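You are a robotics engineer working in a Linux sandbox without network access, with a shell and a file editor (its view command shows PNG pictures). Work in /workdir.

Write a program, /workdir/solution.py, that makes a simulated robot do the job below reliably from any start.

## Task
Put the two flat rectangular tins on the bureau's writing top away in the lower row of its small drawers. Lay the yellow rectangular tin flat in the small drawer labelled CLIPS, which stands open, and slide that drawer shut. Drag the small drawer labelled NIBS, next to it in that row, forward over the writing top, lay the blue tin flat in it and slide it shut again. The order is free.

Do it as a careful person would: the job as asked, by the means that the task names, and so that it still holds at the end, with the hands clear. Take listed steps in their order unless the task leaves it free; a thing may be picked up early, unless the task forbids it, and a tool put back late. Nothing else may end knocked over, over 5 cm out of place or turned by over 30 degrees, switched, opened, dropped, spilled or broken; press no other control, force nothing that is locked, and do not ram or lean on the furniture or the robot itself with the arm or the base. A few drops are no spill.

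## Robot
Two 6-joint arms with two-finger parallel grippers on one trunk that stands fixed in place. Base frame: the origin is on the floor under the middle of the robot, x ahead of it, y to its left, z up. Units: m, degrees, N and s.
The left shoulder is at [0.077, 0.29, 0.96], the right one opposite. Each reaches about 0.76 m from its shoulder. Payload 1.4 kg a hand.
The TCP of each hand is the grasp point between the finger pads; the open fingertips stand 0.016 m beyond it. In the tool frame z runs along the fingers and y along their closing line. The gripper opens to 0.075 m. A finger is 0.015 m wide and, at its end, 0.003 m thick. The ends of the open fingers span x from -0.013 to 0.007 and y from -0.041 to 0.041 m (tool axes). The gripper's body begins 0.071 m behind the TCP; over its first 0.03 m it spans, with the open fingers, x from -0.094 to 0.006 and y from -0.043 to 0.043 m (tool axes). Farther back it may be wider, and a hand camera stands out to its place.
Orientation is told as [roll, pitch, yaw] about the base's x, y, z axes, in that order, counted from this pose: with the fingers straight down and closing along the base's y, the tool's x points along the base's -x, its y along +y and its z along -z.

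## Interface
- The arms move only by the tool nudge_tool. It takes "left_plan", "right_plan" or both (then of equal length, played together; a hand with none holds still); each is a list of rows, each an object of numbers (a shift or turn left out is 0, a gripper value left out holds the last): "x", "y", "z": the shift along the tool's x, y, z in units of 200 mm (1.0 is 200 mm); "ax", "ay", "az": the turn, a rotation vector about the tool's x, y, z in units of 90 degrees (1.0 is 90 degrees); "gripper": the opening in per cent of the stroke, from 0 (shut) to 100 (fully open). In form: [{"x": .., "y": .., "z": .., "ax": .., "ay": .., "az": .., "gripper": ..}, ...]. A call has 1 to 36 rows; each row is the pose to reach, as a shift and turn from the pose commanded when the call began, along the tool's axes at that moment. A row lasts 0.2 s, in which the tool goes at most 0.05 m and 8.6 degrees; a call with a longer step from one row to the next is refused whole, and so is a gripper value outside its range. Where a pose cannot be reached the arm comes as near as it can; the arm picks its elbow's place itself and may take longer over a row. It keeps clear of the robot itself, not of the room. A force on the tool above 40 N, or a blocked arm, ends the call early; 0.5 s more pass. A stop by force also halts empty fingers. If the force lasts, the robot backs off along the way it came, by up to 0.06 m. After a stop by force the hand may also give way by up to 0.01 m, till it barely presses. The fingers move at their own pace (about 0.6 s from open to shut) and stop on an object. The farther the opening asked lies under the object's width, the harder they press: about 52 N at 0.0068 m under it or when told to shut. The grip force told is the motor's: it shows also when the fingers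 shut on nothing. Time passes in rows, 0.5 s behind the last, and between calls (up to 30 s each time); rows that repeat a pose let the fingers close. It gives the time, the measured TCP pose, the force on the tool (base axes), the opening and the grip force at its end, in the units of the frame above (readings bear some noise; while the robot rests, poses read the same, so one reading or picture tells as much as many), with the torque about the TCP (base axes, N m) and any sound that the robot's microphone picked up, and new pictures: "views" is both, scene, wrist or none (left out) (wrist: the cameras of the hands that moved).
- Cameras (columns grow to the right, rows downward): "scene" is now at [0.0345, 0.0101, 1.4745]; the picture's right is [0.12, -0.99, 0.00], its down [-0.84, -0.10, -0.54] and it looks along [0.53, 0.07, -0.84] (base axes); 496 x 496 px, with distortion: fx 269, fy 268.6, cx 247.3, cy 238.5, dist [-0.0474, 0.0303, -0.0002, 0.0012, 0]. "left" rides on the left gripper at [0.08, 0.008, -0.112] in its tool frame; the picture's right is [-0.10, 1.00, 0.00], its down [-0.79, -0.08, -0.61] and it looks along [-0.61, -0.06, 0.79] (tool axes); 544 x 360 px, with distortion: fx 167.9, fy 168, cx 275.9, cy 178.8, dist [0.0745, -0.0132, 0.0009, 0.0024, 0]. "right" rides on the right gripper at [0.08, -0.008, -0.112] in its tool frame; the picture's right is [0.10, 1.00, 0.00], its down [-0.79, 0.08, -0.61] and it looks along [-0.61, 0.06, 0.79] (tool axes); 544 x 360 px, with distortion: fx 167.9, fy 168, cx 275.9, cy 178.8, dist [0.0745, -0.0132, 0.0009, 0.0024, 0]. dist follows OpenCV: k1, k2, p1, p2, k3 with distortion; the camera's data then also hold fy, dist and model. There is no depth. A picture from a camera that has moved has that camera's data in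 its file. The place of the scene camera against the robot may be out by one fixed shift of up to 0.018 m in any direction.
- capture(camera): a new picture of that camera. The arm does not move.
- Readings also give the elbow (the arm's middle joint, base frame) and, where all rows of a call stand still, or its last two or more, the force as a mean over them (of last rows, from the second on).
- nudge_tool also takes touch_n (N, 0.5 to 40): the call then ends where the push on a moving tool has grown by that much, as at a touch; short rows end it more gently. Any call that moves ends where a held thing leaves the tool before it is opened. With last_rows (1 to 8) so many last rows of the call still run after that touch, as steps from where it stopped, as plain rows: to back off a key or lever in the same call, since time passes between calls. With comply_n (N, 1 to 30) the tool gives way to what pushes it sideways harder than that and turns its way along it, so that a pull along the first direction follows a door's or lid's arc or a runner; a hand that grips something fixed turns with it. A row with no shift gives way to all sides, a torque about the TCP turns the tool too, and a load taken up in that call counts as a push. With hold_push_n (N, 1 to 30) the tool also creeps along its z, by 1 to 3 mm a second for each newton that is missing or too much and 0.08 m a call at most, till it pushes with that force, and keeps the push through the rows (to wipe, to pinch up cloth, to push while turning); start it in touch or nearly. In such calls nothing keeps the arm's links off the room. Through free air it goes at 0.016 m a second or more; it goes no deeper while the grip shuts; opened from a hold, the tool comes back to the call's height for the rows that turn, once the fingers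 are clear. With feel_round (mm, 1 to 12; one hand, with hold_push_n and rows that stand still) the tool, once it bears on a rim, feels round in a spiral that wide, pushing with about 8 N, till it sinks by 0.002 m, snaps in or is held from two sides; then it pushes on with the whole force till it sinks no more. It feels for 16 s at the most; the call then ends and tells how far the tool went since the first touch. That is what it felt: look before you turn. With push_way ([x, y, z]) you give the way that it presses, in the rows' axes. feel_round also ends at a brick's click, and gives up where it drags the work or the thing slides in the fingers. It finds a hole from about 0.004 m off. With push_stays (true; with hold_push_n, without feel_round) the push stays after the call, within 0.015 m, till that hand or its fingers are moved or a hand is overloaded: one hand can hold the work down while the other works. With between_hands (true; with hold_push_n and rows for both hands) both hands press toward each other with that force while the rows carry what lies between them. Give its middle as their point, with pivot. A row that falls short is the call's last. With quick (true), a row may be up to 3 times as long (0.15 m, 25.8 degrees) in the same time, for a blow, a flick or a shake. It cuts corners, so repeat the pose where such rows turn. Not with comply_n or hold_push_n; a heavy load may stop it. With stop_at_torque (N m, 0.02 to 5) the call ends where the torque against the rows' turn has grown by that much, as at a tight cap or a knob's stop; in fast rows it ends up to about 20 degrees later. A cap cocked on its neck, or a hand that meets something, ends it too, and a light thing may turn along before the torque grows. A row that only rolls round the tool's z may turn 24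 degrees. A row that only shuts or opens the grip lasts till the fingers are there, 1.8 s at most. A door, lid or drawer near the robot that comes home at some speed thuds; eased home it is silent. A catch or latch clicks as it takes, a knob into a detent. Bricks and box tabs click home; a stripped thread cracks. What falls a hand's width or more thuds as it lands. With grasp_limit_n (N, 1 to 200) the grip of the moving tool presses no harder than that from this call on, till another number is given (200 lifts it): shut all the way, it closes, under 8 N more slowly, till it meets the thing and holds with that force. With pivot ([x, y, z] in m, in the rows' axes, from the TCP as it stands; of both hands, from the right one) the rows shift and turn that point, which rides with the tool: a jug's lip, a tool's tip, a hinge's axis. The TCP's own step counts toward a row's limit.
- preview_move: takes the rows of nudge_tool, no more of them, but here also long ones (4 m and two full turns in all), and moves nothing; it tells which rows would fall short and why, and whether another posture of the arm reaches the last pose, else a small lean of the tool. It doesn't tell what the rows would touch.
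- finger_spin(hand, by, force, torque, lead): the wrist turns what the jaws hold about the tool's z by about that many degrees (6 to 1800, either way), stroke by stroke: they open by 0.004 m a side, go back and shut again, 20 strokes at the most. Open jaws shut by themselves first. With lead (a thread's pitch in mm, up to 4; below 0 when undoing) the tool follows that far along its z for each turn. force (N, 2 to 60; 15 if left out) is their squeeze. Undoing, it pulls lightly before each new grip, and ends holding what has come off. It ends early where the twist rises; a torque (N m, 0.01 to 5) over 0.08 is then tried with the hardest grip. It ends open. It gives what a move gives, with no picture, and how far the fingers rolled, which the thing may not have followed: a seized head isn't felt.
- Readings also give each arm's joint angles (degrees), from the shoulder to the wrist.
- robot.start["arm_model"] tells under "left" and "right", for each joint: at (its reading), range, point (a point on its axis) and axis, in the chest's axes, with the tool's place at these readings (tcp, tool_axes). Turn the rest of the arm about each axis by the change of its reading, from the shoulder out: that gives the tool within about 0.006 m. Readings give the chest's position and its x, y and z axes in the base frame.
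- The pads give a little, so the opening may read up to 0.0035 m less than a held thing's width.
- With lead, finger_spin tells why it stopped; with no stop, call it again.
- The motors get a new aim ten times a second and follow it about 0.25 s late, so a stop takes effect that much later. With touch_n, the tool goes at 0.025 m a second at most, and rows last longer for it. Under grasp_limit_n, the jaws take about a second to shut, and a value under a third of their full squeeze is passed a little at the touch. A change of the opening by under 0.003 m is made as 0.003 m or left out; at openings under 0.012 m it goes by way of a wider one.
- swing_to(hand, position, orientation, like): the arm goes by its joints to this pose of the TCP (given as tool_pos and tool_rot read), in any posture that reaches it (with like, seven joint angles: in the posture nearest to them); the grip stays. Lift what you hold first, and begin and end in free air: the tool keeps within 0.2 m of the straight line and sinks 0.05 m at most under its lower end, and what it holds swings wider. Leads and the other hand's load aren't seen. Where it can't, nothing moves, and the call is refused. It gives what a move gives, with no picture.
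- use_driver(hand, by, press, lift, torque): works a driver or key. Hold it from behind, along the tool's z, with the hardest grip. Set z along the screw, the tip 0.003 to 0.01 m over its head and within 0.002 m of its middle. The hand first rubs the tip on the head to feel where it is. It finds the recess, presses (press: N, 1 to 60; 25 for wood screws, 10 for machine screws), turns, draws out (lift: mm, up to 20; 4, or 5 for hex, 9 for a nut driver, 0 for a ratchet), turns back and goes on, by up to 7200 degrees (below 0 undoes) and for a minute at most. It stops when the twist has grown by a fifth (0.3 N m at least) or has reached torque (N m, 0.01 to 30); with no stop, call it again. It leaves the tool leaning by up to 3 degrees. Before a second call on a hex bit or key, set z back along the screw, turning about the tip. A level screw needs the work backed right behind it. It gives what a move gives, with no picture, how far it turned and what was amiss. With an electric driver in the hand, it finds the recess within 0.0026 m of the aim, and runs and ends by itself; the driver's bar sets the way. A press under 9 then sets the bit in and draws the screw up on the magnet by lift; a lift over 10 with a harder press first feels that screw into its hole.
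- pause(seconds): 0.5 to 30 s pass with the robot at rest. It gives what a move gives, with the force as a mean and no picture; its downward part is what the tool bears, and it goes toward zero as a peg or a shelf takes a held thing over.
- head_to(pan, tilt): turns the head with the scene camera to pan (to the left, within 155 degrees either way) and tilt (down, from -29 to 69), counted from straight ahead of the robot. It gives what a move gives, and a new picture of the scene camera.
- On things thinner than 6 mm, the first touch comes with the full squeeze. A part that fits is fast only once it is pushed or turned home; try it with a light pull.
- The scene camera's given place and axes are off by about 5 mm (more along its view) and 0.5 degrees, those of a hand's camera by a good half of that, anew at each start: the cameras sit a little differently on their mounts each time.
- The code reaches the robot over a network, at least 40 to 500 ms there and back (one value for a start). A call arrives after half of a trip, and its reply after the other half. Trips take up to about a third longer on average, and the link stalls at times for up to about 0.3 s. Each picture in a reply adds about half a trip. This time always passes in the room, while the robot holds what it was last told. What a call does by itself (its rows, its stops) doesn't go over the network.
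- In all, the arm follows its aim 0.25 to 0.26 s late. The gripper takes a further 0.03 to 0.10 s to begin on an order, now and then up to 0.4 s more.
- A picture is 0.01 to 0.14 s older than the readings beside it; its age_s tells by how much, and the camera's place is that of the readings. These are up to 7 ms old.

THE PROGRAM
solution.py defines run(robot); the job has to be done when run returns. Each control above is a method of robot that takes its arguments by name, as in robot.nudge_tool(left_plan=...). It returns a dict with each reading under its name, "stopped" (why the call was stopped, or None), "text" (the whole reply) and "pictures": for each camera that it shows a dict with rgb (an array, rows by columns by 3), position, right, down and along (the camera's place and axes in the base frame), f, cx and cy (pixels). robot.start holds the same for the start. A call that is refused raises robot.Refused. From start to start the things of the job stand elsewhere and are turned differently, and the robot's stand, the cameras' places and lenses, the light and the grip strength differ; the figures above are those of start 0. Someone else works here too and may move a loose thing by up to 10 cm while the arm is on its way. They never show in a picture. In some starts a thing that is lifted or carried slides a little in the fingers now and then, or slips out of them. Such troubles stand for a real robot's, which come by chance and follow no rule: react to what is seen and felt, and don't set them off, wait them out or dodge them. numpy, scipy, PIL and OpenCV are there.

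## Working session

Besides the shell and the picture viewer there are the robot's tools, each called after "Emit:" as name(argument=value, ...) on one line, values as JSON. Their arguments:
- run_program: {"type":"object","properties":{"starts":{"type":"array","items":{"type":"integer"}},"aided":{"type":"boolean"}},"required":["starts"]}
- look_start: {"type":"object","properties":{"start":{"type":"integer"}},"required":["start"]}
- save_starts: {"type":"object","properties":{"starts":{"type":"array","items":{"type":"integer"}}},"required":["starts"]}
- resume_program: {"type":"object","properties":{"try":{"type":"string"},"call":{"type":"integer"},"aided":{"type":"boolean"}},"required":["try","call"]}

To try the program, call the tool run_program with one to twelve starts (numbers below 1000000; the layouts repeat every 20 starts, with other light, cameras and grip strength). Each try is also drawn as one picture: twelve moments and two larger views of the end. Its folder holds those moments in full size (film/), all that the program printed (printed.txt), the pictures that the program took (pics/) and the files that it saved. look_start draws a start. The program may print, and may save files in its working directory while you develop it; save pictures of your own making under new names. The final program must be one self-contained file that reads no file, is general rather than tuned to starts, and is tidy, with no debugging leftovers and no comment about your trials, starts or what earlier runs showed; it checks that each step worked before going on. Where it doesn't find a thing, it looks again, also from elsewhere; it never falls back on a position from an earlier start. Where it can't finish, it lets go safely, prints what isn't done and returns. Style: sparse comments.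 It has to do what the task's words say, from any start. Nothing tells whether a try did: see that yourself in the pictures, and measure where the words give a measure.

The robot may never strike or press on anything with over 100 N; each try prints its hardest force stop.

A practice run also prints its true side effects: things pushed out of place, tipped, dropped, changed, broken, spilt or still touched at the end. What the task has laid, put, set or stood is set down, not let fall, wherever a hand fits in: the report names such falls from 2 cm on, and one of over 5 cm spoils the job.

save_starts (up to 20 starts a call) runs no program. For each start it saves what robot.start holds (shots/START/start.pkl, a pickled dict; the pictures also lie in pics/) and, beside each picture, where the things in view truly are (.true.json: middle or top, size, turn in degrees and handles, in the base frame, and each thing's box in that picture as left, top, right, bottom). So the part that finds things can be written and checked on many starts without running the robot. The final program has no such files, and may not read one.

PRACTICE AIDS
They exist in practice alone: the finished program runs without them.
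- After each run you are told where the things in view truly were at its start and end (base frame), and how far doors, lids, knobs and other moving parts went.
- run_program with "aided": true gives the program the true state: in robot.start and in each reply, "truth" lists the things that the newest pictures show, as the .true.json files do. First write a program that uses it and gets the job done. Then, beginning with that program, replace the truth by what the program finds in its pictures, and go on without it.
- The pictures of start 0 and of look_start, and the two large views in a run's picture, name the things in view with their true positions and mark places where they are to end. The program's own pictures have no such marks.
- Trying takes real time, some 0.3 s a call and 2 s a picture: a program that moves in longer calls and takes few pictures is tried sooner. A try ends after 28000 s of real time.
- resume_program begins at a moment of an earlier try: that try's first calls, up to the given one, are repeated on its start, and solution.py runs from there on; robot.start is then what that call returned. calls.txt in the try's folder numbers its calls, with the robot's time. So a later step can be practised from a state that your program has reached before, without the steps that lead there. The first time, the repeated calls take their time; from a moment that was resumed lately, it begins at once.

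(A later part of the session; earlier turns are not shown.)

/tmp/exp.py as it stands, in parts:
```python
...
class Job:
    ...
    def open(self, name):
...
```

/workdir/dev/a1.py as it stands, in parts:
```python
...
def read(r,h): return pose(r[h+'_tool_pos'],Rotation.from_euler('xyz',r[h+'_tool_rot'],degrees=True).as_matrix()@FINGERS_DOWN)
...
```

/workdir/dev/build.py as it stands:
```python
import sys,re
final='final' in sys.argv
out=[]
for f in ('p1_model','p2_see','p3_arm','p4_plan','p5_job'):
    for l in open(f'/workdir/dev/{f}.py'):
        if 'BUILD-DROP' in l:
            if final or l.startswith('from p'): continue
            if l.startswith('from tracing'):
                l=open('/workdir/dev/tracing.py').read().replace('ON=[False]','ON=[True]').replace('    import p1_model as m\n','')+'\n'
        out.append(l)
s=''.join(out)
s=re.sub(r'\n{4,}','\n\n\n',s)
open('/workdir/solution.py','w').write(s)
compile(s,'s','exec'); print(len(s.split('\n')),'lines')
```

View /tmp/m.png

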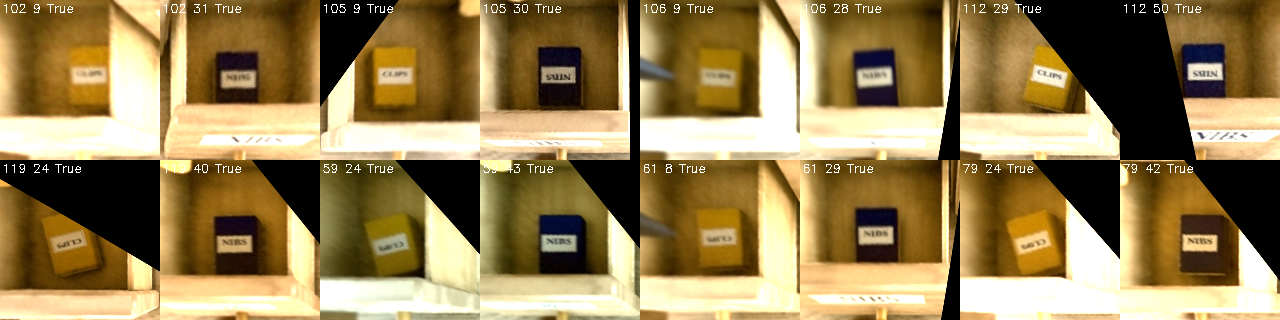

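```bash
cd /workdir/dev; mkdir -p bak8; cp p?_*.py bak8/; python3 build.py final; cp ../solution.py bak8/solution_final.py; awk 'length>120{print FILENAME": "FNR": "length}' ../solution.py; grep -n "trace\|pickle\|open(\|BUILD" ../solution.py; python3 - <<'E'
import re,ast
s=open('/workdir/solution.py').read()
t=ast.parse(s)
names=set()
for n in ast.walk(t):
    if isinstance(n,(ast.FunctionDef,ast.ClassDef)): names.add(n.name)
    if isinstance(n,ast.Name) and isinstance(n.ctx,ast.Store): names.add(n.id)
    if isinstance(n,ast.Attribute) and isinstance(n.ctx,ast.Store): names.add(n.attr)
    if isinstance(n,ast.arg): names.add(n.arg)
for n in sorted(names):
    if len(re.findall(r'\b'+n+r'\b',s))<2: print('unused',n)
for f in ast.walk(t):
    if isinstance(f,ast.FunctionDef):
        st={n.id for n in ast.walk(f) if isinstance(n,ast.Name) and isinstance(n.ctx,ast.Store)}|{a.arg for a in f.args.args}
        ld={n.id for n in ast.walk(f) if isinstance(n,ast.Name) and isinstance(n.ctx,ast.Load)}
        u=st-ld-{'_','self'}
        if u: print(f.name,u)
E
python3 -m pyflakes ../solution.py 2>&1 | head; cat p2_see.py
```

```text
1564 lines
python3.13: No module named pyflakes
from p1_model import *  # BUILD-DROP


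# ---------------------------------------------------------------- pictures

class View:
    """A picture with its lens and the pose that is told for its camera."""

    def __init__(self, picture):
        self.rgb = np.asarray(picture["rgb"], np.float32)
        u, _, v = np.linalg.svd(np.array([picture["right"], picture["down"], picture["along"]]).T)
        self.T = pose(picture["position"], u @ v)
        self.focus = np.array([picture["f"], picture.get("fy", picture["f"])])
        self.centre = np.array([picture["cx"], picture["cy"]])
        self.dist = np.array(picture.get("dist", np.zeros(5)), float)
        self.free = np.ones(self.rgb.shape[:2], np.float32)

    def pixels(self, points):
        depth = np.maximum(points[..., 2], 1e-3)
        x, y = points[..., 0] / depth + 1e3 * (points[..., 2] <= 1e-3), points[..., 1] / depth
        r = np.minimum(x * x + y * y, 4.0)
        k1, k2, p1, p2, k3 = self.dist
        gain = 1 + r * (k1 + r * (k2 + r * k3)) + 2 * (p1 * np.clip(y, -2, 2) + p2 * np.clip(x, -2, 2))
        return np.stack([x * gain + p2 * r, y * gain + p1 * r], -1) * self.focus + self.centre

    def shows(self, uv):
        return sample(self.free, uv) > 0.99

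    def mix(self, red, green, blue, blur=0.7):
        return cv2.GaussianBlur(self.rgb @ np.float32([red, green, blue]), (0, 0), blur)

    def paper(self, blur=0.7):
        """High on labels, on their ink as on their paper, and low on wood."""
        return self.mix(-1, 0, 1.37, blur)


def sample(image, uv):
    flat = np.clip(uv, -9, 9999).reshape(-1, 2).astype(np.float32)
    padded = np.pad(flat, ((0, -len(flat) % 1024), (0, 0))).reshape(-1, 1024, 2)
    values = cv2.remap(image, padded, None, cv2.INTER_LINEAR)
    return values.reshape((-1,) + image.shape[2:])[:len(flat)].reshape(uv.shape[:-1] + image.shape[2:])


def hidden(eye, points, boxes):
    eye = eye[..., None, :]
    result = np.zeros((points - eye).shape[:-1], bool)
    for box in np.reshape(boxes, (-1, 3, 2)):
        s = (box - eye[..., None]) / (points - eye + 1e-9)[..., None]
        enter, leave = s.min(-1).max(-1), s.max(-1).min(-1)
        result |= (enter < leave) & (enter < 0.985) & (leave > 0)
    return result


def detail(camera, points, normal):
    """Grows with the number of pixels that a patch at each point takes up."""
    sight = camera[..., None, :3, 3] - points
    return np.maximum(sight @ normal, 0) / np.linalg.norm(sight, axis=-1) ** 3


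def search(score, spread, count=400, rounds=5, seed=0):
    """The best parameters near zero, by drawing ever closer round the best ones so far."""
    rng = np.random.default_rng(seed)
    best, width = np.zeros((1, len(spread))), 1.0
    for _ in range(rounds):
        drawn = best[rng.integers(len(best), size=count)] + rng.normal(size=(count, len(spread))) * spread * width
        drawn = np.vstack([best, drawn])
        best, width = drawn[np.argsort(-score(drawn))[:8]], width * 0.55
    return best[0]


def fit_edges(view, image, place, start, covariance, reaches, contrast, first=None, slack=0.0):
    """Fits a model to the edges of a picture that are brighter inside than outside.

    place(parameters) gives points on the model's edges, points further along them and points
    outside them, in the camera's frame. Reaches count in pixels, or in slack metres where that is more.
    Returns the parameters, their covariance and the edges found.
    """
    p, prior = np.array(start if first is None else first, float), np.linalg.inv(covariance)
    steps = np.sqrt(np.diag(covariance)) * 0.01
    for reach in reaches:
        points = place(p)
        uv, ahead, outside = view.pixels(points)
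        unit = np.maximum(slack * view.focus[0] / np.maximum(points[0, :, 2:], 0.04), 1)
        normal = (ahead - uv)[:, ::-1] * [1, -1]
        normal *= (np.sign(((outside - uv) * normal).sum(1)) / (np.linalg.norm(normal, axis=1) + 1e-9))[:, None]
        offsets = np.arange(-reach - 1.5, reach + 1.6, 0.5)
        track = uv[:, None] + (normal * unit)[:, None] * offsets[:, None]
        profile = sample(image, track)
        drop = profile[:, :-4] - profile[:, 4:]
        peaks = drop[:, 1:-1] * (drop[:, 1:-1] >= np.maximum(drop[:, :-2], drop[:, 2:]))
        at = 1 + np.argmax(peaks * np.exp(-0.35 * (offsets[3:-3] / reach) ** 2), axis=1)
        before, peak, after = (drop[np.arange(len(uv)), at + k] for k in (-1, 0, 1))
        miss = offsets[at + 2] + 0.25 * np.clip((after - before) / np.maximum(2 * peak - before - after, 1e-6), -2, 2)
        good = view.shows(track).all(1) & (peak > contrast) & (peak >= np.maximum(before, after))
        J = np.stack([((view.pixels(place(p + d)[0]) - uv) * normal / unit).sum(1) for d in np.diag(steps)], 1) / steps
        move = np.zeros(len(p))
        for scale in (reach, reach / 2, reach / 4, reach / 4):
            weight = good * np.minimum(peak / (3 * contrast), 1) / (1 + ((miss - J @ move) / max(scale, 0.5)) ** 2) ** 2
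            information = prior + (J.T * weight) @ J
            move = np.linalg.solve(information, (J.T * weight) @ miss - prior @ (p - start))
        p = p + move
    return p, np.linalg.inv(information), good & (abs(miss - J @ move) < 1)


# ---------------------------------------------------------------- the bureau's labels

def label_edges(slid):
    """Points on the rims of the eight labels, points further along the rims and points outside them."""
    rim = [((0, s, side), (0, 0, side)) for s in np.linspace(-0.88, 0.88, 9) for side in (1, -1)]
    rim += [((0, side, s), (0, side, 0)) for s in np.linspace(-0.55, 0.55, 3) for side in (1, -1)]
    points, outward = np.array(rim).transpose(1, 0, 2)
    middles = np.array([(0.0, y, z) for z in LABEL_Z for y in (0.15, 0, -0.15, -0.3)])
    middles[:2, 0] = -np.asarray(slid)
    points = (middles[:, None] + points * (0, *LABEL_HALF)).reshape(-1, 3)
    outward = np.tile(outward, (8, 1))
    return np.stack([points, points + 0.002 * np.cross(outward, (1, 0, 0)), points + 0.004 * outward])


def spans_all_labels(points):
    """Whether points on the labels lie in both rows and both outer columns, so that none is mistaken for another."""
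    _, y, z = points.T
    return min(part.sum() for part in (y > 0.075, y < -0.225, z > RIM, z < RIM)) >= 10 and len(points) >= 60


def contrast_along(view, image, inside, outside):
    """How much brighter the picture is at the inside points, and where it shows both kinds."""
    uv = view.pixels(np.stack([inside, outside]))
    values = sample(image, uv)
    return values[0] - values[1], view.shows(uv).all(0)


def find_bureau(view):
    """The bureau's pose from a head picture, and the number of its labels that are seen there."""
    image, cell = view.paper(), 0.005
    xs, ys = np.arange(0.25, 1.1, cell), np.arange(-0.9, 0.9, cell)
    plane = np.stack(np.meshgrid(xs, ys, [0], indexing="ij"), -1)[:, :, 0]
    best, found = -1, None
    for yaw in range(-180, 180, 3):
        frame, total = pose(view.T[:3, 3] * (1, 1, 0), turn(2, yaw)), 0
        for z in LABEL_Z:
            uv = view.pixels(apply(inverse(view.T) @ shifted(frame, z * UP), plane))
            flat = sample(image, uv)
            bar, gap = cv2.blur(flat, (15, 1)), cv2.blur(flat, (5, 1))
            around = np.max([np.roll(bar, 6, 0), np.roll(bar, -6, 0), np.roll(gap, 15, 1), np.roll(gap, -15, 1)], 0)
            label = np.sqrt(np.clip(bar - around, 0, 40) * cv2.erode(sample(view.free, uv), np.ones((5, 19))))
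            total += sum(np.roll(label, -round(y / cell), 1) for y in (0.15, 0, -0.15, -0.3))
            if z == LABEL_Z[0]:
                total += np.roll(label, (round(TRAVEL / cell), -30), (0, 1)) - np.roll(label, -30, 1)
        if total.max() > best:
            best, found = total.max(), frame @ pose(plane.reshape(-1, 3)[total.argmax()], np.eye(3))
    edges = label_edges((TRAVEL, 0))

    def bureau(p):
        return found @ pose((p[0], p[1], 0), turn(2, p[2]))

    p, _, agree = fit_edges(view, image, lambda p: apply(inverse(view.T) @ bureau(p), edges),
                            np.zeros(3), np.diag([0.01, 0.01, 2]) ** 2, (2, 2), 4)
    return bureau(p), int((agree.reshape(8, -1).mean(1) > 0.55).sum())


# ---------------------------------------------------------------- the hand in its own picture

def hand_outline(gap):
    """Convex parts that cover the hand."""
    fingers = np.split(finger_points(gap), 2)
    blocks = [((0.007, -0.094), 0.024 + gap / 2, (-0.06, -0.071)), ((0.007, -0.094), 0.045, (-0.064, -0.09)),
              ((-0.014, -0.07), 0.03, (-0.09, -0.16))]
    return fingers + [np.c_[tuple(grid(x, (-y, y), z))] for x, y, z in blocks]


def blank_out(view, parts, grow):
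    covered = np.zeros(view.free.shape, np.uint8)
    for points in parts:
        cv2.fillConvexPoly(covered, cv2.convexHull(view.pixels(points).round().astype(np.int32)), 1)
    view.free *= 1 - cv2.dilate(covered, cv2.getStructuringElement(cv2.MORPH_ELLIPSE, (2 * grow + 1,) * 2))


def fit_mount(view, mount, side):
    """Where a hand's camera truly sits on the tool, from the outline of the open fingers."""
    def outline(step):
        outer, inner = np.linspace(-0.052, 0.012, 17) + step, np.linspace(-0.026, 0.011, 12) + step
        back = np.interp(inner, [-0.035, 0.002, 0.012], [-0.041, -0.0175, -0.008])
        one = np.vstack([np.c_[0.007 + 0 * outer, FULL_GAP / 2 + finger_section(outer)[1], outer],
                         np.c_[back, FULL_GAP / 2 + 0 * inner, inner]])
        slide = [(0.007, side * y + step, -0.0642) for y in np.linspace(0.006, 0.02, 5)]
        return np.vstack([one, one * (1, -1, 1), slide])

    outward = np.repeat([(0, 1, 0), (0, -1, 0), (0, -1, 0), (0, 1, 0), (0, 0, 1)], [17, 12, 17, 12, 5], 0)
    edges = np.stack([outline(0), outline(0.0005), outline(0) + 0.002 * outward])
    image, spread = view.mix(-2, 0, 1), np.array([0.003, 0.003, 0.004, 0.25, 0.25, 0.25])

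    def score(p):
        to_camera = inverse(mount @ from_twist(p))
        contrast, _ = contrast_along(view, image, apply(to_camera, 2 * edges[0] - edges[2]), apply(to_camera, edges[2]))
        return np.clip(contrast, -60, 60).mean(1)

    first = search(score, spread * (1.3, 1.3, 1.3, 0, 0, 0))
    p, _, agree = fit_edges(view, image, lambda p: apply(inverse(mount @ from_twist(p)), edges),
                            np.zeros(6), np.diag(spread) ** 2, (4, 3, 2), 15, first)
    return mount @ from_twist(p), agree.mean()


# ---------------------------------------------------------------- the tins

def tint(view, camera, colour):
    """How yellow or dark blue each pixel is against the wood of the writing top."""
    x, y = grid(np.linspace(-0.27, -0.01, 14), np.linspace(-0.38, 0.23, 30))
    uv = view.pixels(apply(inverse(camera), np.c_[x, y, 0 * x + TOP]))
    uv = uv[view.shows(uv)]
    wood = np.median(sample(view.rgb, uv) if len(uv) > 30 else view.rgb[view.free > 0], 0) + 1
    more, less = np.eye(3)[[1, 2] if colour == "yellow" else [2, 0]] / wood
    hue = 180 * view.mix(*(more - less)) / (view.mix(*(more + less)) + 1.5)
    return hue if colour == "yellow" else hue + 28 * np.clip(0.9 - view.mix(*less), 0, 1)


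def cast(T, rays):
    """Which rays meet the paint and which the label of a tin that has the pose T in the camera's frame."""
    eyes = inverse(T)[..., :3, 3:].astype(np.float32)
    ways = np.swapaxes(T[..., :3, :3], -1, -2).astype(np.float32) @ rays.T + np.float32(1e-9)
    middle, half = -eyes / ways, abs(np.float32(TIN_HALF - 0.0003)[:, None] / ways)
    enter = (middle - half).max(-2)
    hit = enter < (middle + half).min(-2)
    x, y, z = np.moveaxis(eyes + ways * enter[..., None, :], -2, 0)
    label = hit & (abs(x) < 0.0085) & (abs(y) < 0.0175) & (z > 0.006)
    return hit & ~label, label


def fit_tin(view, image, camera, place, spread, screens):
    """Fits place(parameters), a tin's pose, to the tinted patch round it.

    Also gives the share of the tin that is in view, how well patch and paint overlap, and how plain the label is.
    A tin that is upside down shows paint in the label's place.
    """
    p, scatter = np.zeros(len(spread)), np.random.default_rng(0).uniform(-2, 2, (40, len(spread)))
    for width in (spread, np.minimum(spread, np.where(spread < 0.1, 0.003, 6))):
        points = apply(inverse(camera) @ place(p + scatter * width), 1.15 * TIN_POINTS[::3]).reshape(-1, 3)
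        ahead = np.clip(points[:, :2] / np.maximum(points[:, 2:], 0.02), -2, 2)
        rays = np.c_[tuple(grid(*np.linspace(ahead.min(0), ahead.max(0), 40).T, [1]))].astype(np.float32)
        uv = view.pixels(rays)
        shown = view.shows(uv) & ~screened(camera, rays, place(p), screens)
        values = sample(image, uv)
        if (values[shown] > 22).sum() < 20:
            return p, 0.0, 0.0, 0.0
        low, high = np.percentile(values[shown], 25), np.median(values[shown & (values > 22)])
        middle = (min(low, high - 16) + high) / 2
        weight = np.clip((values - middle) / (0.6 * (high - middle)), -0.7, 1)[shown]

        def score(step):
            paint, label = cast(inverse(camera) @ place(p + step), rays[shown])
            stray = 0.0005 * abs(weight).sum() * (((p + step) / spread) ** 2).sum(1)
            return paint @ weight + np.maximum(-0.5 * label @ weight, label @ weight) - stray

        p = p + search(score, width, 200, 6)
    paint, label = cast(inverse(camera) @ place(p), rays)
    seen, paint, label = shown[paint].mean() if paint.any() else 0.0, paint[shown], label[shown]
    paint |= label & (label @ weight > 0)
    overlap = (paint & (weight > 0)).sum() / max((paint | (weight > 0)).sum(), 1)
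    return p, seen, overlap, high - np.median(values[shown][label]) if label.sum() > 15 else np.inf


def screened(camera, rays, tin, screens):
    """Which rays meet a screen before they reach the middle plane of a tin."""
    ways, eye, up = rays @ camera[:3, :3].T, camera[:3, 3], tin[:3, 2]
    reach = np.clip(((tin[:3, 3] - eye) @ up) / (ways @ up + 1e-9), 0, None)
    far = np.linalg.norm(tin[:3, 3] - eye) / np.linalg.norm(ways, axis=1)
    return hidden(eye, eye + ways * np.clip(reach, far - 0.025, far + 0.02)[:, None], screens)


def lying_tin(view, image, camera, guess, spread, screens, least_label):
    """The pose of a tin that lies flat near guess, and how well it is seen there."""
    def lying(p):
        return shifted(guess, p * (1, 1, 0)) @ pose(np.zeros(3), turn(2, p[..., 2]))

    p, seen, overlap, label = fit_tin(view, image, camera, lying, np.array(spread), screens)
    trace("    fit", lying(p)[:2, 3] * 1000, np.round([seen * 100, overlap * 100, label]))  # BUILD-DROP
    tin = lying(p)
    plain = overlap > 0.55 if label > least_label else overlap > 0.84 and seen > 0.8 and tin[1, 3] > OTHER_THINGS_BOX[3]
    return tin, overlap * seen * (plain and detail(camera, tin[None, :3, 3], UP)[0] > 2.8)


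def find_tin(view, camera, colour, screens, guess=None):
    """The pose of a tin that lies flat on the writing top, or None."""
    image = tint(view, camera, colour)
    found = [(None, 0.35)]
    if guess is not None:
        found.append(lying_tin(view, image, camera, guess, (0.005, 0.005, 6), screens, -9))
        if found[-1][1] > 0.6:
            return found[-1][0]
    (x0, x1), (y0, y1) = TOP_X, TOP_Y
    xs, ys = np.arange(x0, x1, 0.004), np.arange(y0, y1, 0.004)
    plane = np.c_[tuple(grid(xs, ys, [TOP + 0.011]))]
    uv = view.pixels(apply(inverse(camera), plane))
    shown = view.shows(uv) & ~hidden(camera[:3, 3], plane, screens)
    flat = (np.clip(sample(image, uv), 0, 45) * shown).reshape(len(xs), -1)
    heat = (cv2.GaussianBlur(flat, (0, 0), 3.5) - 0.7 * cv2.GaussianBlur(flat, (0, 0), 10)).ravel()
    while heat.max() > 5 and len(found) < 7:
        middle = np.append(plane[heat.argmax(), :2], TOP + TIN_HALF[2])
        heat[np.linalg.norm(plane - middle, axis=1) < 0.05] = 0
        tin, quality = lying_tin(view, image, camera, pose(middle, np.eye(3)), (0.013, 0.013, 70), screens, 12)
        found.append((tin, quality * (x0 < tin[0, 3] < x1 and y0 < tin[1, 3] < y1)))
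    trace("    found", colour, [round(float(f[1]), 2) for f in found[1:]])  # BUILD-DROP
    return max(found, key=lambda entry: entry[1])[0]


def drawer_opening(view, camera, name, screens):
    """How far a drawer stands out, from its label; None where the label isn't seen well."""
    image, index = view.paper(), list(COLUMN).index(name)
    edges = label_edges((0, 0)).reshape(3, 8, -1, 3)[:, index]
    slid = np.arange(-0.002, TRAVEL + 0.006, 0.001)
    rims, beside = (e - slid[:, None, None] * (1, 0, 0) for e in edges[::2])
    contrast, seen = contrast_along(view, image, *apply(inverse(camera), np.stack([2 * rims - beside, beside])))
    seen &= ~hidden(camera[:3, 3], rims.reshape(-1, 3), screens).reshape(seen.shape)
    best = np.argmax((np.clip(contrast, -20, 20) * seen).sum(1))
    if seen[best].mean() < 0.4:
        return None
    start, covariance = np.array([slid[best], 0, 0]), np.diag([0.006, 0.001, 0.001]) ** 2
    p, doubt, agree = fit_edges(view, image, lambda p: apply(inverse(camera), edges[:, seen[best]] - p),
                                start, covariance, (4, 3, 2), 6, slack=0.0007)
    return float(p[0]) if agree.mean() > 0.7 and doubt[0, 0] < 0.0018 ** 2 else None


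def oblongs(values, shown):
    """The sides of the bright oblong patches in a picture, with the brightness of the ground and of the patches."""
    ground, top = np.median(values[shown]), np.sort(values[shown])[-150]
    bright = (shown & (values > 0.55 * ground + 0.45 * top)).astype(np.uint8)
    bright = cv2.morphologyEx(bright, cv2.MORPH_CLOSE, np.ones((3, 3)))
    for outline in cv2.findContours(bright, cv2.RETR_EXTERNAL, cv2.CHAIN_APPROX_SIMPLE)[0]:
        short, long = sorted(cv2.minAreaRect(outline)[1])
        if cv2.contourArea(outline) > 0.82 * short * long:
            yield short, long, ground, top


def lies_inside(view, camera, colour, screens):
    """Whether a drawer shows a tin's label, or its bare underside, in its true size at the height of a flat tin."""
    xs, ys = np.arange(-0.1, 0.04, 0.001), COLUMN[DRAWER_OF[colour]] + np.arange(-0.062, 0.062, 0.001)
    plane = np.c_[tuple(grid(xs, ys, [FLOOR + 2 * TIN_HALF[2]]))]
    uv = view.pixels(apply(inverse(camera), plane)).reshape(len(xs), -1, 2)
    shown = view.shows(uv) & ~hidden(camera[:3, 3], plane, screens).reshape(len(xs), -1)
    shown = cv2.erode(shown.astype(np.uint8), np.ones((5, 5))) > 0
    if shown.sum() < 1500:
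        return False
    white, paint = sample(view.mix(0, 0, 1, 0.5), uv), sample(tint(view, camera, colour), uv)
    return (any(12 < a < 20 and 29 < b < 38 and top > 1.8 * wood + 12 for a, b, wood, top in oblongs(white, shown))
            or any(38 < a < 54 and b < 70 and top > wood + 10 for a, b, wood, top in oblongs(paint, shown)))
```

```bash
cd /workdir; sed -n 1,60p solution.py; grep -n "#" solution.py; md5sum solution.py
```

```text
"""Puts the yellow tin away in the CLIPS drawer and the blue tin in the NIBS drawer of the bureau.

The bureau's frame has its origin on the floor under the middle of the shut NIBS front,
x into the bureau, y to the left, z up. Lengths are in metres, angles in degrees.
"""
from contextlib import suppress

import cv2
import numpy as np
from scipy.spatial.transform import Rotation

TOP = 0.775
TOP_X, TOP_Y = (-0.285, 0.0), (-0.395, 0.243)
DRAWER_OF = {"yellow": "CLIPS", "blue": "NIBS"}
COLUMN = {"CLIPS": 0.15, "NIBS": 0.0}
TRAVEL = 0.112
FLOOR = 0.794
RIM = 0.8645
KNOB_Z = 0.806
LABEL_HALF = (0.0465, 0.0099)
LABEL_Z = (0.8397, 0.9247)
TIN_HALF = np.array([0.030, 0.022, 0.007])

FULL_GAP = 0.075
FINGERS_DOWN = np.diag([-1.0, 1.0, -1.0])
UPPER_ARM, FOREARM, WRIST, ELBOW_STRAIGHT = 0.264, 0.2522, 0.074, 13.76
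WRIST_IN_TOOL = np.array([-0.044, 0.0, -0.1663])
JOINT_LOW = np.array([-140.0, -80.0, 27.0, -84.0, 10.0, -113.0])
JOINT_HIGH = np.array([140.0, 110.0, 168.0, 84.0, 170.0, 113.0])
SAG = np.array([0, -0.05, -0.15, 0, 0, 0])
PLAY = np.array([0.25, 0.15, 0.15, 0.45, 0.45, 0.35, 0, 0, 0, 0])
UP = np.array([0.0, 0.0, 1.0])
PARKED = np.array([0.0, -45, 140, 25, 90, 0])

FAR_END = (0.013, 0.005)
MOST_SINK = 0.038
HOVER = 0.04
RELEASE = 0.01
KNOB_GAP = 0.042


class Failure(Exception):
    """A step could not be done."""


class Setback(Failure):
    """A step went wrong in a way that a fresh look and another try may mend."""


# ---------------------------------------------------------------- geometry

def turn(axis, angle):
    a = np.radians(np.asarray(angle, float))
    i, j = [(1, 2), (2, 0), (0, 1)][axis]
    R = np.zeros(a.shape + (3, 3))
    R[..., axis, axis] = 1
    R[..., i, i] = R[..., j, j] = np.cos(a)
    R[..., j, i] = np.sin(a)
    R[..., i, j] = -np.sin(a)
    return R
50:# ---------------------------------------------------------------- geometry
125:# ---------------------------------------------------------------- the arm's model
224:# The robot keeps a ball round each hand clear of the plate that its arms stand on.
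242:# The upper drawers, the other lower ones, the cupboard with its knobs, and the sideboard beside the bureau.
254:# ---------------------------------------------------------------- pictures
355:# ---------------------------------------------------------------- the bureau's labels
411:# ---------------------------------------------------------------- the hand in its own picture
453:# ---------------------------------------------------------------- the tins
595:# ---------------------------------------------------------------- the arms
779:# ---------------------------------------------------------------- planning
873:            # A tin is carried over the writing top, away from its edges.
1057:# ---------------------------------------------------------------- the job
1072:    # ------------------------------------------------------------ moving and looking
1226:    # ------------------------------------------------------------ choosing grasps
1265:        # Where the way has to be cleared, any place is better than none.
1272:                    # A place should do also if the tin ends up a little off.
1308:    # ------------------------------------------------------------ tins
1341:            # A tin that has been found again where it was missed before is just hard to see from here.
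1401:    # ------------------------------------------------------------ drawers
1461:    # ------------------------------------------------------------ the whole
1500:                    # The open drawer may keep the hand from the tin.
1547:            # What fails at first may work once the other tin is out of the way.
023e5d7d8835684f4838894ac0bf0dba  solution.py
```

Emit:
run_program(starts=[120,121,122,123,124,125,126,127,128,129])

```text
start 120: the program ran to its end; ended at 373 s after 142 calls; force stops 0; side effects: none; picture: runs/038_start120/film.png
truly, at the start (base frame, m): paper clip tin middle [0.601, 0.007, 0.782], turned -70.0 degrees; pigeon clips top [0.74, 0.086, 0.794], turned 0.0 degrees; clips drawer middle [0.708, 0.086, 0.812], slid to 0.112 (shut 0.0, open 0.112); nibs drawer middle [0.82, -0.064, 0.812], slid to 0.0 (shut 0.0, open 0.112); nib tin middle [0.603, -0.123, 0.782], turned 127.0 degrees; polishing block middle [0.541, -0.33, 0.792], turned -80.0 degrees
truly, at the end (base frame, m): clips drawer middle [0.82, 0.086, 0.812], slid to -0.0 (shut 0.0, open 0.112); nibs drawer middle [0.82, -0.064, 0.812], slid to -0.0 (shut 0.0, open 0.112); nib tin middle [0.83, -0.076, 0.8], turned 136.0 degrees; polishing block middle [0.541, -0.33, 0.792], turned -80.0 degrees; label pad middle [0.65, 0.5, 0.807], turned 0.0 degrees; beeswax tin middle [0.696, -0.33, 0.787], turned -90.0 degrees
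truly, parts that move: clips drawer slides from 0 (shut) to 112 (open) mm: 112 at the start, -0 to 112 on the way, -0 at the end; nibs drawer slides from 0 (shut) to 112 (open) mm: 0 at the start, 0 to 112 on the way, -0 at the end; bills drawer slides from 0 (shut) to 112 (open) mm: 0 at the start, 0 to 0 on the way, 0 at the end; receipts drawer slides from 0 (shut) to 112 (open) mm: 0 at the start, 0 to 0 on the way, 0 at the end; top bureau drawer slides from 0 (shut) to 304 (open) mm: 0 at the start, 0 to 0 on the way, 0 at the end; recipes drawer slides from 0 (shut) to 112 (open) mm: 0 at the start, 0 to 0 on the way, 0 at the end; left cookbook cupboard door turns from 0 (shut) to 100 (open) degrees: 0 at the start, 0 to 0 on the way, 0 at the end; sealing wax drawer slides from 0 (shut) to 112 (open) mm: 0 at the start, 0 to 0 on the way, 0 at the end

start 121: the program ran to its end; ended at 277 s after 129 calls; force stops 0; side effects: none; picture: runs/038_start121/film.png
truly, at the start (base frame, m): paper clip tin middle [0.404, -0.317, 0.782], turned 58.0 degrees; clips drawer middle [0.526, -0.475, 0.812], slid to 0.112 (shut 0.0, open 0.112); nibs drawer middle [0.5, -0.66, 0.812], slid to 0.0 (shut 0.0, open 0.112); nib tin middle [0.307, -0.492, 0.782], turned -166.0 degrees; polishing block middle [0.159, -0.642, 0.792], turned -125.0 degrees; top bureau drawer middle [0.33, -0.599, 0.648], slid to 0.0 (shut 0.0, open 0.304); bills drawer middle [0.606, -0.554, 0.897], slid to 0.0 (shut 0.0, open 0.112); receipts drawer middle [0.5, -0.66, 0.897], slid to 0.0 (shut 0.0, open 0.112)
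truly, at the end (base frame, m): paper clip tin middle [0.621, -0.565, 0.8], turned 46.0 degrees; clips drawer middle [0.606, -0.554, 0.812], slid to -0.0 (shut 0.0, open 0.112); nibs drawer middle [0.5, -0.66, 0.812], slid to -0.0 (shut 0.0, open 0.112); nib tin middle [0.512, -0.671, 0.8], turned -135.0 degrees; bills drawer middle [0.606, -0.554, 0.897], slid to 0.0 (shut 0.0, open 0.112); left cookbook cupboard door middle [0.506, -0.56, 1.287], turned to 0.0 degrees (shut 0.0, open 100.0); cakes tin middle [0.606, -0.6, 1.051], turned -139.0 degrees; receipts drawer middle [0.5, -0.66, 0.897], slid to 0.0 (shut 0.0, open 0.112); soups tin middle [0.515, -0.687, 1.051], turned -130.0 degrees
truly, parts that move: clips drawer slides from 0 (shut) to 112 (open) mm: 112 at the start, -0 to 112 on the way, -0 at the end; nibs drawer slides from 0 (shut) to 112 (open) mm: 0 at the start, 0 to 112 on the way, -0 at the end; top bureau drawer slides from 0 (shut) to 304 (open) mm: 0 at the start, 0 to 0 on the way, 0 at the end; bills drawer slides from 0 (shut) to 112 (open) mm: 0 at the start, 0 to 0 on the way, 0 at the end; receipts drawer slides from 0 (shut) to 112 (open) mm: 0 at the start, 0 to 0 on the way, 0 at the end; left cookbook cupboard door turns from 0 (shut) to 100 (open) degrees: 0 at the start, 0 to 0 on the way, 0 at the end; sealing wax drawer slides from 0 (shut) to 112 (open) mm: 0 at the start, 0 to 0 on the way, 0 at the end; middle bureau drawer slides from 0 (shut) to 304 (open) mm: 0 at the start, 0 to 0 on the way, 0 at the end

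start 122: the program ran to its end; ended at 276 s after 118 calls; force stops 0; side effects: none; picture: runs/038_start122/film.png
truly, at the start (base frame, m): paper clip tin middle [0.532, -0.076, 0.782], turned -108.0 degrees; pigeon clips top [0.74, -0.114, 0.794], turned 0.0 degrees; clips drawer middle [0.708, -0.114, 0.812], slid to 0.112 (shut 0.0, open 0.112); nibs drawer middle [0.82, -0.264, 0.812], slid to 0.0 (shut 0.0, open 0.112); nib tin middle [0.612, -0.243, 0.782], turned -150.0 degrees; polishing block middle [0.55, -0.53, 0.792], turned -80.0 degrees
truly, at the end (base frame, m): paper clip tin middle [0.843, -0.122, 0.8], turned -89.0 degrees; clips drawer middle [0.819, -0.114, 0.812], slid to 0.0012 (shut 0.0, open 0.112); nibs drawer middle [0.82, -0.264, 0.812], slid to -0.0 (shut 0.0, open 0.112); label pad middle [0.65, 0.3, 0.807], turned 0.0 degrees; polishing block middle [0.55, -0.53, 0.792], turned -80.0 degrees
truly, parts that move: clips drawer slides from 0 (shut) to 112 (open) mm: 112 at the start, 1.2 to 112 on the way, 1.2 at the end; nibs drawer slides from 0 (shut) to 112 (open) mm: 0 at the start, 0 to 112 on the way, -0 at the end; recipes drawer slides from 0 (shut) to 112 (open) mm: 0 at the start, 0 to 0 on the way, 0 at the end; receipts drawer slides from 0 (shut) to 112 (open) mm: 0 at the start, 0 to 0 on the way, 0 at the end; sealing wax drawer slides from 0 (shut) to 112 (open) mm: 0 at the start, 0 to 0 on the way, 0 at the end; coins drawer slides from 0 (shut) to 112 (open) mm: 0 at the start, 0 to 0 on the way, 0 at the end; top bureau drawer slides from 0 (shut) to 304 (open) mm: 0 at the start, 0 to 0 on the way, 0 at the end; spare keys drawer slides from 0 (shut) to 112 (open) mm: 0 at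 the start, 0 to 0 on the way, 0 at the end

start 123: the program ran to its end; ended at 286 s after 122 calls; force stops 0; side effects: none; picture: runs/038_start123/film.png
truly, at the start (base frame, m): paper clip tin middle [0.513, 0.133, 0.782], turned -138.0 degrees; pigeon clips top [0.74, 0.086, 0.794], turned 0.0 degrees; clips drawer middle [0.708, 0.086, 0.812], slid to 0.112 (shut 0.0, open 0.112); nibs drawer middle [0.82, -0.064, 0.812], slid to 0.0 (shut 0.0, open 0.112); nib tin middle [0.516, 0.013, 0.782], turned 65.0 degrees; polishing block middle [0.566, -0.315, 0.792], turned -80.0 degrees
truly, at the end (base frame, m): clips drawer middle [0.819, 0.086, 0.812], slid to 0.0014 (shut 0.0, open 0.112); nibs drawer middle [0.82, -0.064, 0.812], slid to -0.0 (shut 0.0, open 0.112); nib tin middle [0.824, -0.075, 0.8], turned 97.0 degrees; polishing block middle [0.566, -0.315, 0.792], turned -80.0 degrees; beeswax tin middle [0.696, -0.33, 0.787], turned -90.0 degrees
truly, parts that move: clips drawer slides from 0 (shut) to 112 (open) mm: 112 at the start, 1.4 to 112 on the way, 1.4 at the end; nibs drawer slides from 0 (shut) to 112 (open) mm: 0 at the start, 0 to 112 on the way, -0 at the end; bills drawer slides from 0 (shut) to 112 (open) mm: 0 at the start, 0 to 0 on the way, 0 at the end; receipts drawer slides from 0 (shut) to 112 (open) mm: 0 at the start, 0 to 0 on the way, 0 at the end; left cookbook cupboard door turns from 0 (shut) to 100 (open) degrees: 0 at the start, 0 to 0 on the way, 0 at the end; recipes drawer slides from 0 (shut) to 112 (open) mm: 0 at the start, 0 to 0 on the way, 0 at the end; top bureau drawer slides from 0 (shut) to 304 (open) mm: 0 at the start, 0 to 0 on the way, 0 at the end; sealing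 wax drawer slides from 0 (shut) to 112 (open) mm: 0 at the start, 0 to 0 on the way, 0 at the end

start 124: the program ran to its end; ended at 382 s after 178 calls; force stops 0; side effects: none; picture: runs/038_start124/film.png
truly, at the start (base frame, m): paper clip tin middle [0.601, 0.07, 0.782], turned 77.0 degrees; clips drawer middle [0.708, 0.086, 0.812], slid to 0.112 (shut 0.0, open 0.112); nibs drawer middle [0.82, -0.064, 0.812], slid to 0.0 (shut 0.0, open 0.112); nib tin middle [0.576, -0.091, 0.782], turned 5.0 degrees; polishing block middle [0.536, -0.33, 0.792], turned -80.0 degrees
truly, at the end (base frame, m): clips drawer middle [0.82, 0.086, 0.812], slid to -0.0 (shut 0.0, open 0.112); nibs drawer middle [0.82, -0.064, 0.812], slid to -0.0 (shut 0.0, open 0.112); nib tin middle [0.822, -0.086, 0.8], turned -89.0 degrees; polishing block middle [0.536, -0.33, 0.792], turned -80.0 degrees; beeswax tin middle [0.696, -0.33, 0.787], turned -90.0 degrees; label pad middle [0.65, 0.5, 0.807], turned 0.0 degrees
truly, parts that move: clips drawer slides from 0 (shut) to 112 (open) mm: 112 at the start, -0 to 112 on the way, -0 at the end; nibs drawer slides from 0 (shut) to 112 (open) mm: 0 at the start, 0 to 112 on the way, -0 at the end; bills drawer slides from 0 (shut) to 112 (open) mm: 0 at the start, 0 to 0 on the way, 0 at the end; receipts drawer slides from 0 (shut) to 112 (open) mm: 0 at the start, 0 to 0 on the way, 0 at the end; left cookbook cupboard door turns from 0 (shut) to 100 (open) degrees: 0 at the start, 0 to 0 on the way, 0 at the end; top bureau drawer slides from 0 (shut) to 304 (open) mm: 0 at the start, 0 to 0 on the way, 0 at the end; sealing wax drawer slides from 0 (shut) to 112 (open) mm: 0 at the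 start, 0 to 0 on the way, 0 at the end; recipes drawer slides from 0 (shut) to 112 (open) mm: 0 at the start, 0 to 0 on the way, 0 at the end

start 125: the program ran to its end; ended at 316 s after 138 calls; force stops 0; side effects: none; picture: runs/038_start125/film.png
truly, at the start (base frame, m): paper clip tin middle [0.491, 0.087, 0.782], turned -141.0 degrees; pigeon clips top [0.69, 0.036, 0.794], turned 0.0 degrees; clips drawer middle [0.658, 0.036, 0.812], slid to 0.112 (shut 0.0, open 0.112); nibs drawer middle [0.77, -0.114, 0.812], slid to 0.0 (shut 0.0, open 0.112); nib tin middle [0.548, -0.047, 0.782], turned -156.0 degrees; polishing block middle [0.516, -0.311, 0.792], turned -80.0 degrees; label pad middle [0.6, 0.45, 0.807], turned 0.0 degrees; bills drawer middle [0.77, 0.036, 0.897], slid to 0.0 (shut 0.0, open 0.112); top bureau drawer middle [0.607, -0.19, 0.648], slid to 0.0 (shut 0.0, open 0.304)
truly, at the end (base frame, m): clips drawer middle [0.77, 0.036, 0.812], slid to -0.0 (shut 0.0, open 0.112); nibs drawer middle [0.77, -0.114, 0.812], slid to -0.0 (shut 0.0, open 0.112); nib tin middle [0.787, -0.112, 0.8], turned 91.0 degrees; polishing block middle [0.516, -0.311, 0.792], turned -80.0 degrees; label pad middle [0.6, 0.45, 0.807], turned 0.0 degrees; beeswax tin middle [0.646, -0.38, 0.787], turned -90.0 degrees
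truly, parts that move: clips drawer slides from 0 (shut) to 112 (open) mm: 112 at the start, -0 to 112 on the way, -0 at the end; nibs drawer slides from 0 (shut) to 112 (open) mm: 0 at the start, 0 to 112 on the way, -0 at the end; bills drawer slides from 0 (shut) to 112 (open) mm: 0 at the start, 0 to 0 on the way, 0 at the end; top bureau drawer slides from 0 (shut) to 304 (open) mm: 0 at the start, 0 to 0 on the way, 0 at the end; receipts drawer slides from 0 (shut) to 112 (open) mm: 0 at the start, 0 to 0 on the way, 0 at the end; recipes drawer slides from 0 (shut) to 112 (open) mm: 0 at the start, 0 to 0 on the way, 0 at the end; left cookbook cupboard door turns from 0 (shut) to 100 (open) degrees: 0 at the start, 0 to 0 on the way, 0 at the end; sealing wax drawer slides from 0 (shut) to 112 (open) mm: 0 at the start, 0 to 0 on the way, 0 at the end

start 126: the program ran to its end; ended at 444 s after 189 calls; force stops 0; side effects: none; picture: runs/038_start126/film.png
truly, at the start (base frame, m): paper clip tin middle [0.412, -0.269, 0.782], turned -153.0 degrees; clips drawer middle [0.491, -0.44, 0.812], slid to 0.112 (shut 0.0, open 0.112); nibs drawer middle [0.464, -0.625, 0.812], slid to 0.0 (shut 0.0, open 0.112); nib tin middle [0.231, -0.447, 0.782], turned -59.0 degrees; bills drawer middle [0.57, -0.519, 0.897], slid to 0.0 (shut 0.0, open 0.112); receipts drawer middle [0.464, -0.625, 0.897], slid to 0.0 (shut 0.0, open 0.112); cakes tin middle [0.571, -0.565, 1.051], turned -139.0 degrees; soups tin middle [0.48, -0.652, 1.051], turned -130.0 degrees; left cookbook cupboard door middle [0.471, -0.525, 1.287], turned to 0.0 degrees (shut 0.0, open 100.0); top bureau drawer middle [0.295, -0.563, 0.648], slid to 0.0 (shut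 0.0, open 0.304)
truly, at the end (base frame, m): paper clip tin middle [0.412, -0.269, 0.782], turned -153.0 degrees; clips drawer middle [0.491, -0.44, 0.812], slid to 0.112 (shut 0.0, open 0.112); nibs drawer middle [0.464, -0.625, 0.812], slid to 0.0 (shut 0.0, open 0.112); nib tin middle [0.378, -0.749, 0.81], turned -135.0 degrees; bills drawer middle [0.57, -0.519, 0.897], slid to 0.0 (shut 0.0, open 0.112); cakes tin middle [0.571, -0.565, 1.051], turned -139.0 degrees; left cookbook cupboard door middle [0.471, -0.525, 1.287], turned to 0.0 degrees (shut 0.0, open 100.0); receipts drawer middle [0.464, -0.625, 0.897], slid to 0.0 (shut 0.0, open 0.112); soups tin middle [0.48, -0.652, 1.051], turned -130.0 degrees; mocha cup middle [0.563, -0.554, 1.307], turned 174.0 degrees
truly, parts that move: clips drawer slides from 0 (shut) to 112 (open) mm: 112 at the start, 112 to 112 on the way, 112 at the end; nibs drawer slides from 0 (shut) to 112 (open) mm: 0 at the start, 0 to 0 on the way, 0 at the end; bills drawer slides from 0 (shut) to 112 (open) mm: 0 at the start, 0 to 0 on the way, 0 at the end; receipts drawer slides from 0 (shut) to 112 (open) mm: 0 at the start, 0 to 0 on the way, 0 at the end; left cookbook cupboard door turns from 0 (shut) to 100 (open) degrees: 0 at the start, 0 to 0 on the way, 0 at the end; top bureau drawer slides from 0 (shut) to 304 (open) mm: 0 at the start, 0 to 0 on the way, 0 at the end; recipes drawer slides from 0 (shut) to 112 (open) mm: 0 at the start, 0 to 0 on the way, 0 at the end; sealing wax drawer slides from 0 (shut) to 112 (open) mm: 0 at the start, 0 to 112 on the way, -0 at the end
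Trouble: the yellow tin is not seen
Trouble: the blue tin is not seen
Trouble: the yellow tin is not seen
Not done: the yellow tin is not seen lying in the CLIPS drawer.

start 127: the program ran to its end; ended at 268 s after 119 calls; force stops 0; side effects: none; picture: runs/038_start127/film.png
truly, at the start (base frame, m): paper clip tin middle [0.559, -0.271, 0.782], turned -48.0 degrees; pigeon clips top [0.655, -0.463, 0.794], turned -45.0 degrees; clips drawer middle [0.632, -0.44, 0.812], slid to 0.112 (shut 0.0, open 0.112); nibs drawer middle [0.606, -0.625, 0.812], slid to 0.0 (shut 0.0, open 0.112); nib tin middle [0.442, -0.406, 0.782], turned 120.0 degrees; polishing block middle [0.256, -0.651, 0.792], turned -125.0 degrees
truly, at the end (base frame, m): paper clip tin middle [0.724, -0.525, 0.8], turned -136.0 degrees; clips drawer middle [0.712, -0.519, 0.812], slid to -0.0 (shut 0.0, open 0.112); nibs drawer middle [0.606, -0.625, 0.812], slid to -0.0 (shut 0.0, open 0.112); nib tin middle [0.619, -0.631, 0.8], turned 44.0 degrees; left cookbook cupboard door middle [0.612, -0.525, 1.287], turned to 0.0 degrees (shut 0.0, open 100.0); receipts drawer middle [0.606, -0.625, 0.897], slid to 0.0 (shut 0.0, open 0.112)
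truly, parts that move: clips drawer slides from 0 (shut) to 112 (open) mm: 112 at the start, -0 to 112 on the way, -0 at the end; nibs drawer slides from 0 (shut) to 112 (open) mm: 0 at the start, 0 to 112 on the way, -0 at the end; receipts drawer slides from 0 (shut) to 112 (open) mm: 0 at the start, 0 to 0 on the way, 0 at the end; left cookbook cupboard door turns from 0 (shut) to 100 (open) degrees: 0 at the start, 0 to 0 on the way, 0 at the end; bills drawer slides from 0 (shut) to 112 (open) mm: 0 at the start, 0 to 0 on the way, 0 at the end; top bureau drawer slides from 0 (shut) to 304 (open) mm: 0 at the start, 0 to 0 on the way, 0 at the end; recipes drawer slides from 0 (shut) to 112 (open) mm: 0 at the start, 0 to 0 on the way, 0 at the end; sealing wax drawer slides from 0 (shut) to 112 (open) mm: 0 at the start, 0 to 0 on the way, 0 at the end

start 128: the program ran to its end; ended at 283 s after 122 calls; force stops 0; side effects: none; picture: runs/038_start128/film.png
truly, at the start (base frame, m): paper clip tin middle [0.572, -0.406, 0.782], turned -164.0 degrees; clips drawer middle [0.686, -0.508, 0.812], slid to 0.112 (shut 0.0, open 0.112); nibs drawer middle [0.536, -0.62, 0.812], slid to 0.0 (shut 0.0, open 0.112); nib tin middle [0.538, -0.322, 0.782], turned 115.0 degrees; polishing block middle [0.27, -0.403, 0.792], turned -170.0 degrees; beeswax tin middle [0.27, -0.496, 0.787], turned 180.0 degrees; coins drawer middle [0.236, -0.62, 0.897], slid to 0.0 (shut 0.0, open 0.112); spare keys drawer middle [0.236, -0.62, 0.812], slid to 0.0 (shut 0.0, open 0.112); recipes drawer middle [0.386, -0.62, 0.897], slid to 0.0 (shut 0.0, open 0.112); bread tin middle [0.266, -0.652, 1.051], turned 167.0 degrees; sealing wax drawer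 middle [0.386, -0.62, 0.812], slid to 0.0 (shut 0.0, open 0.112); jams tin middle [0.392, -0.651, 1.051], turned 178.0 degrees; top bureau drawer middle [0.46, -0.457, 0.648], slid to 0.0 (shut 0.0, open 0.304); right cookbook cupboard door middle [0.308, -0.554, 1.287], turned to 0.0 degrees (shut 0.0, open 100.0); receipts drawer middle [0.536, -0.62, 0.897], slid to 0.0 (shut 0.0, open 0.112)
truly, at the end (base frame, m): clips drawer middle [0.686, -0.62, 0.812], slid to -0.0 (shut 0.0, open 0.112); nibs drawer middle [0.536, -0.62, 0.812], slid to -0.0 (shut 0.0, open 0.112); polishing block middle [0.27, -0.403, 0.792], turned -170.0 degrees; beeswax tin middle [0.27, -0.496, 0.787], turned 180.0 degrees; recipes drawer middle [0.386, -0.62, 0.897], slid to 0.0 (shut 0.0, open 0.112); jams tin middle [0.392, -0.651, 1.051], turned 178.0 degrees; bread tin middle [0.266, -0.652, 1.051], turned 167.0 degrees; right cookbook cupboard door middle [0.308, -0.554, 1.287], turned to 0.0 degrees (shut 0.0, open 100.0); sealing wax drawer middle [0.386, -0.62, 0.812], slid to 0.0 (shut 0.0, open 0.112); receipts drawer middle [0.536, -0.62, 0.897], slid to 0.0 (shut 0.0, open 0.112); top bureau drawer middle [0.46, -0.457, 0.648], slid to 0.0 (shut 0.0, open 0.304); mocha cup middle [0.341, -0.636, 1.307], turned 129.0 degrees
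truly, parts that move: clips drawer slides from 0 (shut) to 112 (open) mm: 112 at the start, -0 to 112 on the way, -0 at the end; nibs drawer slides from 0 (shut) to 112 (open) mm: 0 at the start, 0 to 112 on the way, -0 at the end; coins drawer slides from 0 (shut) to 112 (open) mm: 0 at the start, 0 to 0 on the way, 0 at the end; spare keys drawer slides from 0 (shut) to 112 (open) mm: 0 at the start, 0 to 0 on the way, 0 at the end; recipes drawer slides from 0 (shut) to 112 (open) mm: 0 at the start, 0 to 0 on the way, 0 at the end; sealing wax drawer slides from 0 (shut) to 112 (open) mm: 0 at the start, 0 to 0 on the way, 0 at the end; top bureau drawer slides from 0 (shut) to 304 (open) mm: 0 at the start, 0 to 0 on the way, 0 at the end; right cookbook cupboard door turns from 0 (shut) to 100 (open) degrees: 0 at the start, 0 to 0 on the way, 0 at the end

start 129: the program ran to its end; ended at 336 s after 121 calls; force stops 0; side effects: none; picture: runs/038_start129/film.png
truly, at the start (base frame, m): paper clip tin middle [0.468, 0.198, 0.782], turned -38.0 degrees; pigeon clips top [0.69, 0.136, 0.794], turned 0.0 degrees; clips drawer middle [0.658, 0.136, 0.812], slid to 0.112 (shut 0.0, open 0.112); nibs drawer middle [0.77, -0.014, 0.812], slid to 0.0 (shut 0.0, open 0.112); nib tin middle [0.553, 0.077, 0.782], turned -86.0 degrees; polishing block middle [0.516, -0.257, 0.792], turned -80.0 degrees; beeswax tin middle [0.646, -0.28, 0.787], turned -90.0 degrees; top bureau drawer middle [0.607, -0.09, 0.648], slid to 0.0 (shut 0.0, open 0.304); label pad middle [0.6, 0.55, 0.807], turned 0.0 degrees
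truly, at the end (base frame, m): clips drawer middle [0.77, 0.136, 0.812], slid to -0.0 (shut 0.0, open 0.112); nibs drawer middle [0.77, -0.014, 0.812], slid to -0.0 (shut 0.0, open 0.112); pigeon nibs top [0.803, -0.014, 0.794], turned 0.0 degrees; polishing block middle [0.516, -0.257, 0.792], turned -80.0 degrees; beeswax tin middle [0.646, -0.28, 0.787], turned -90.0 degrees; label pad middle [0.6, 0.55, 0.807], turned 0.0 degrees
truly, parts that move: clips drawer slides from 0 (shut) to 112 (open) mm: 112 at the start, -0 to 112 on the way, -0 at the end; nibs drawer slides from 0 (shut) to 112 (open) mm: 0 at the start, 0 to 112 on the way, -0 at the end; top bureau drawer slides from 0 (shut) to 304 (open) mm: 0 at the start, 0 to 0 on the way, 0 at the end; bills drawer slides from 0 (shut) to 112 (open) mm: 0 at the start, 0 to 0 on the way, 0 at the end; receipts drawer slides from 0 (shut) to 112 (open) mm: 0 at the start, 0 to 0 on the way, 0 at the end; recipes drawer slides from 0 (shut) to 112 (open) mm: 0 at the start, 0 to 0 on the way, 0 at the end; sealing wax drawer slides from 0 (shut) to 112 (open) mm: 0 at the start, 0 to 0 on the way, 0 at the end; left cookbook cupboard door turns from 0 (shut) to 100 (open) degrees: 0 at the start, 0 to 0 on the way, 0 at the end
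```

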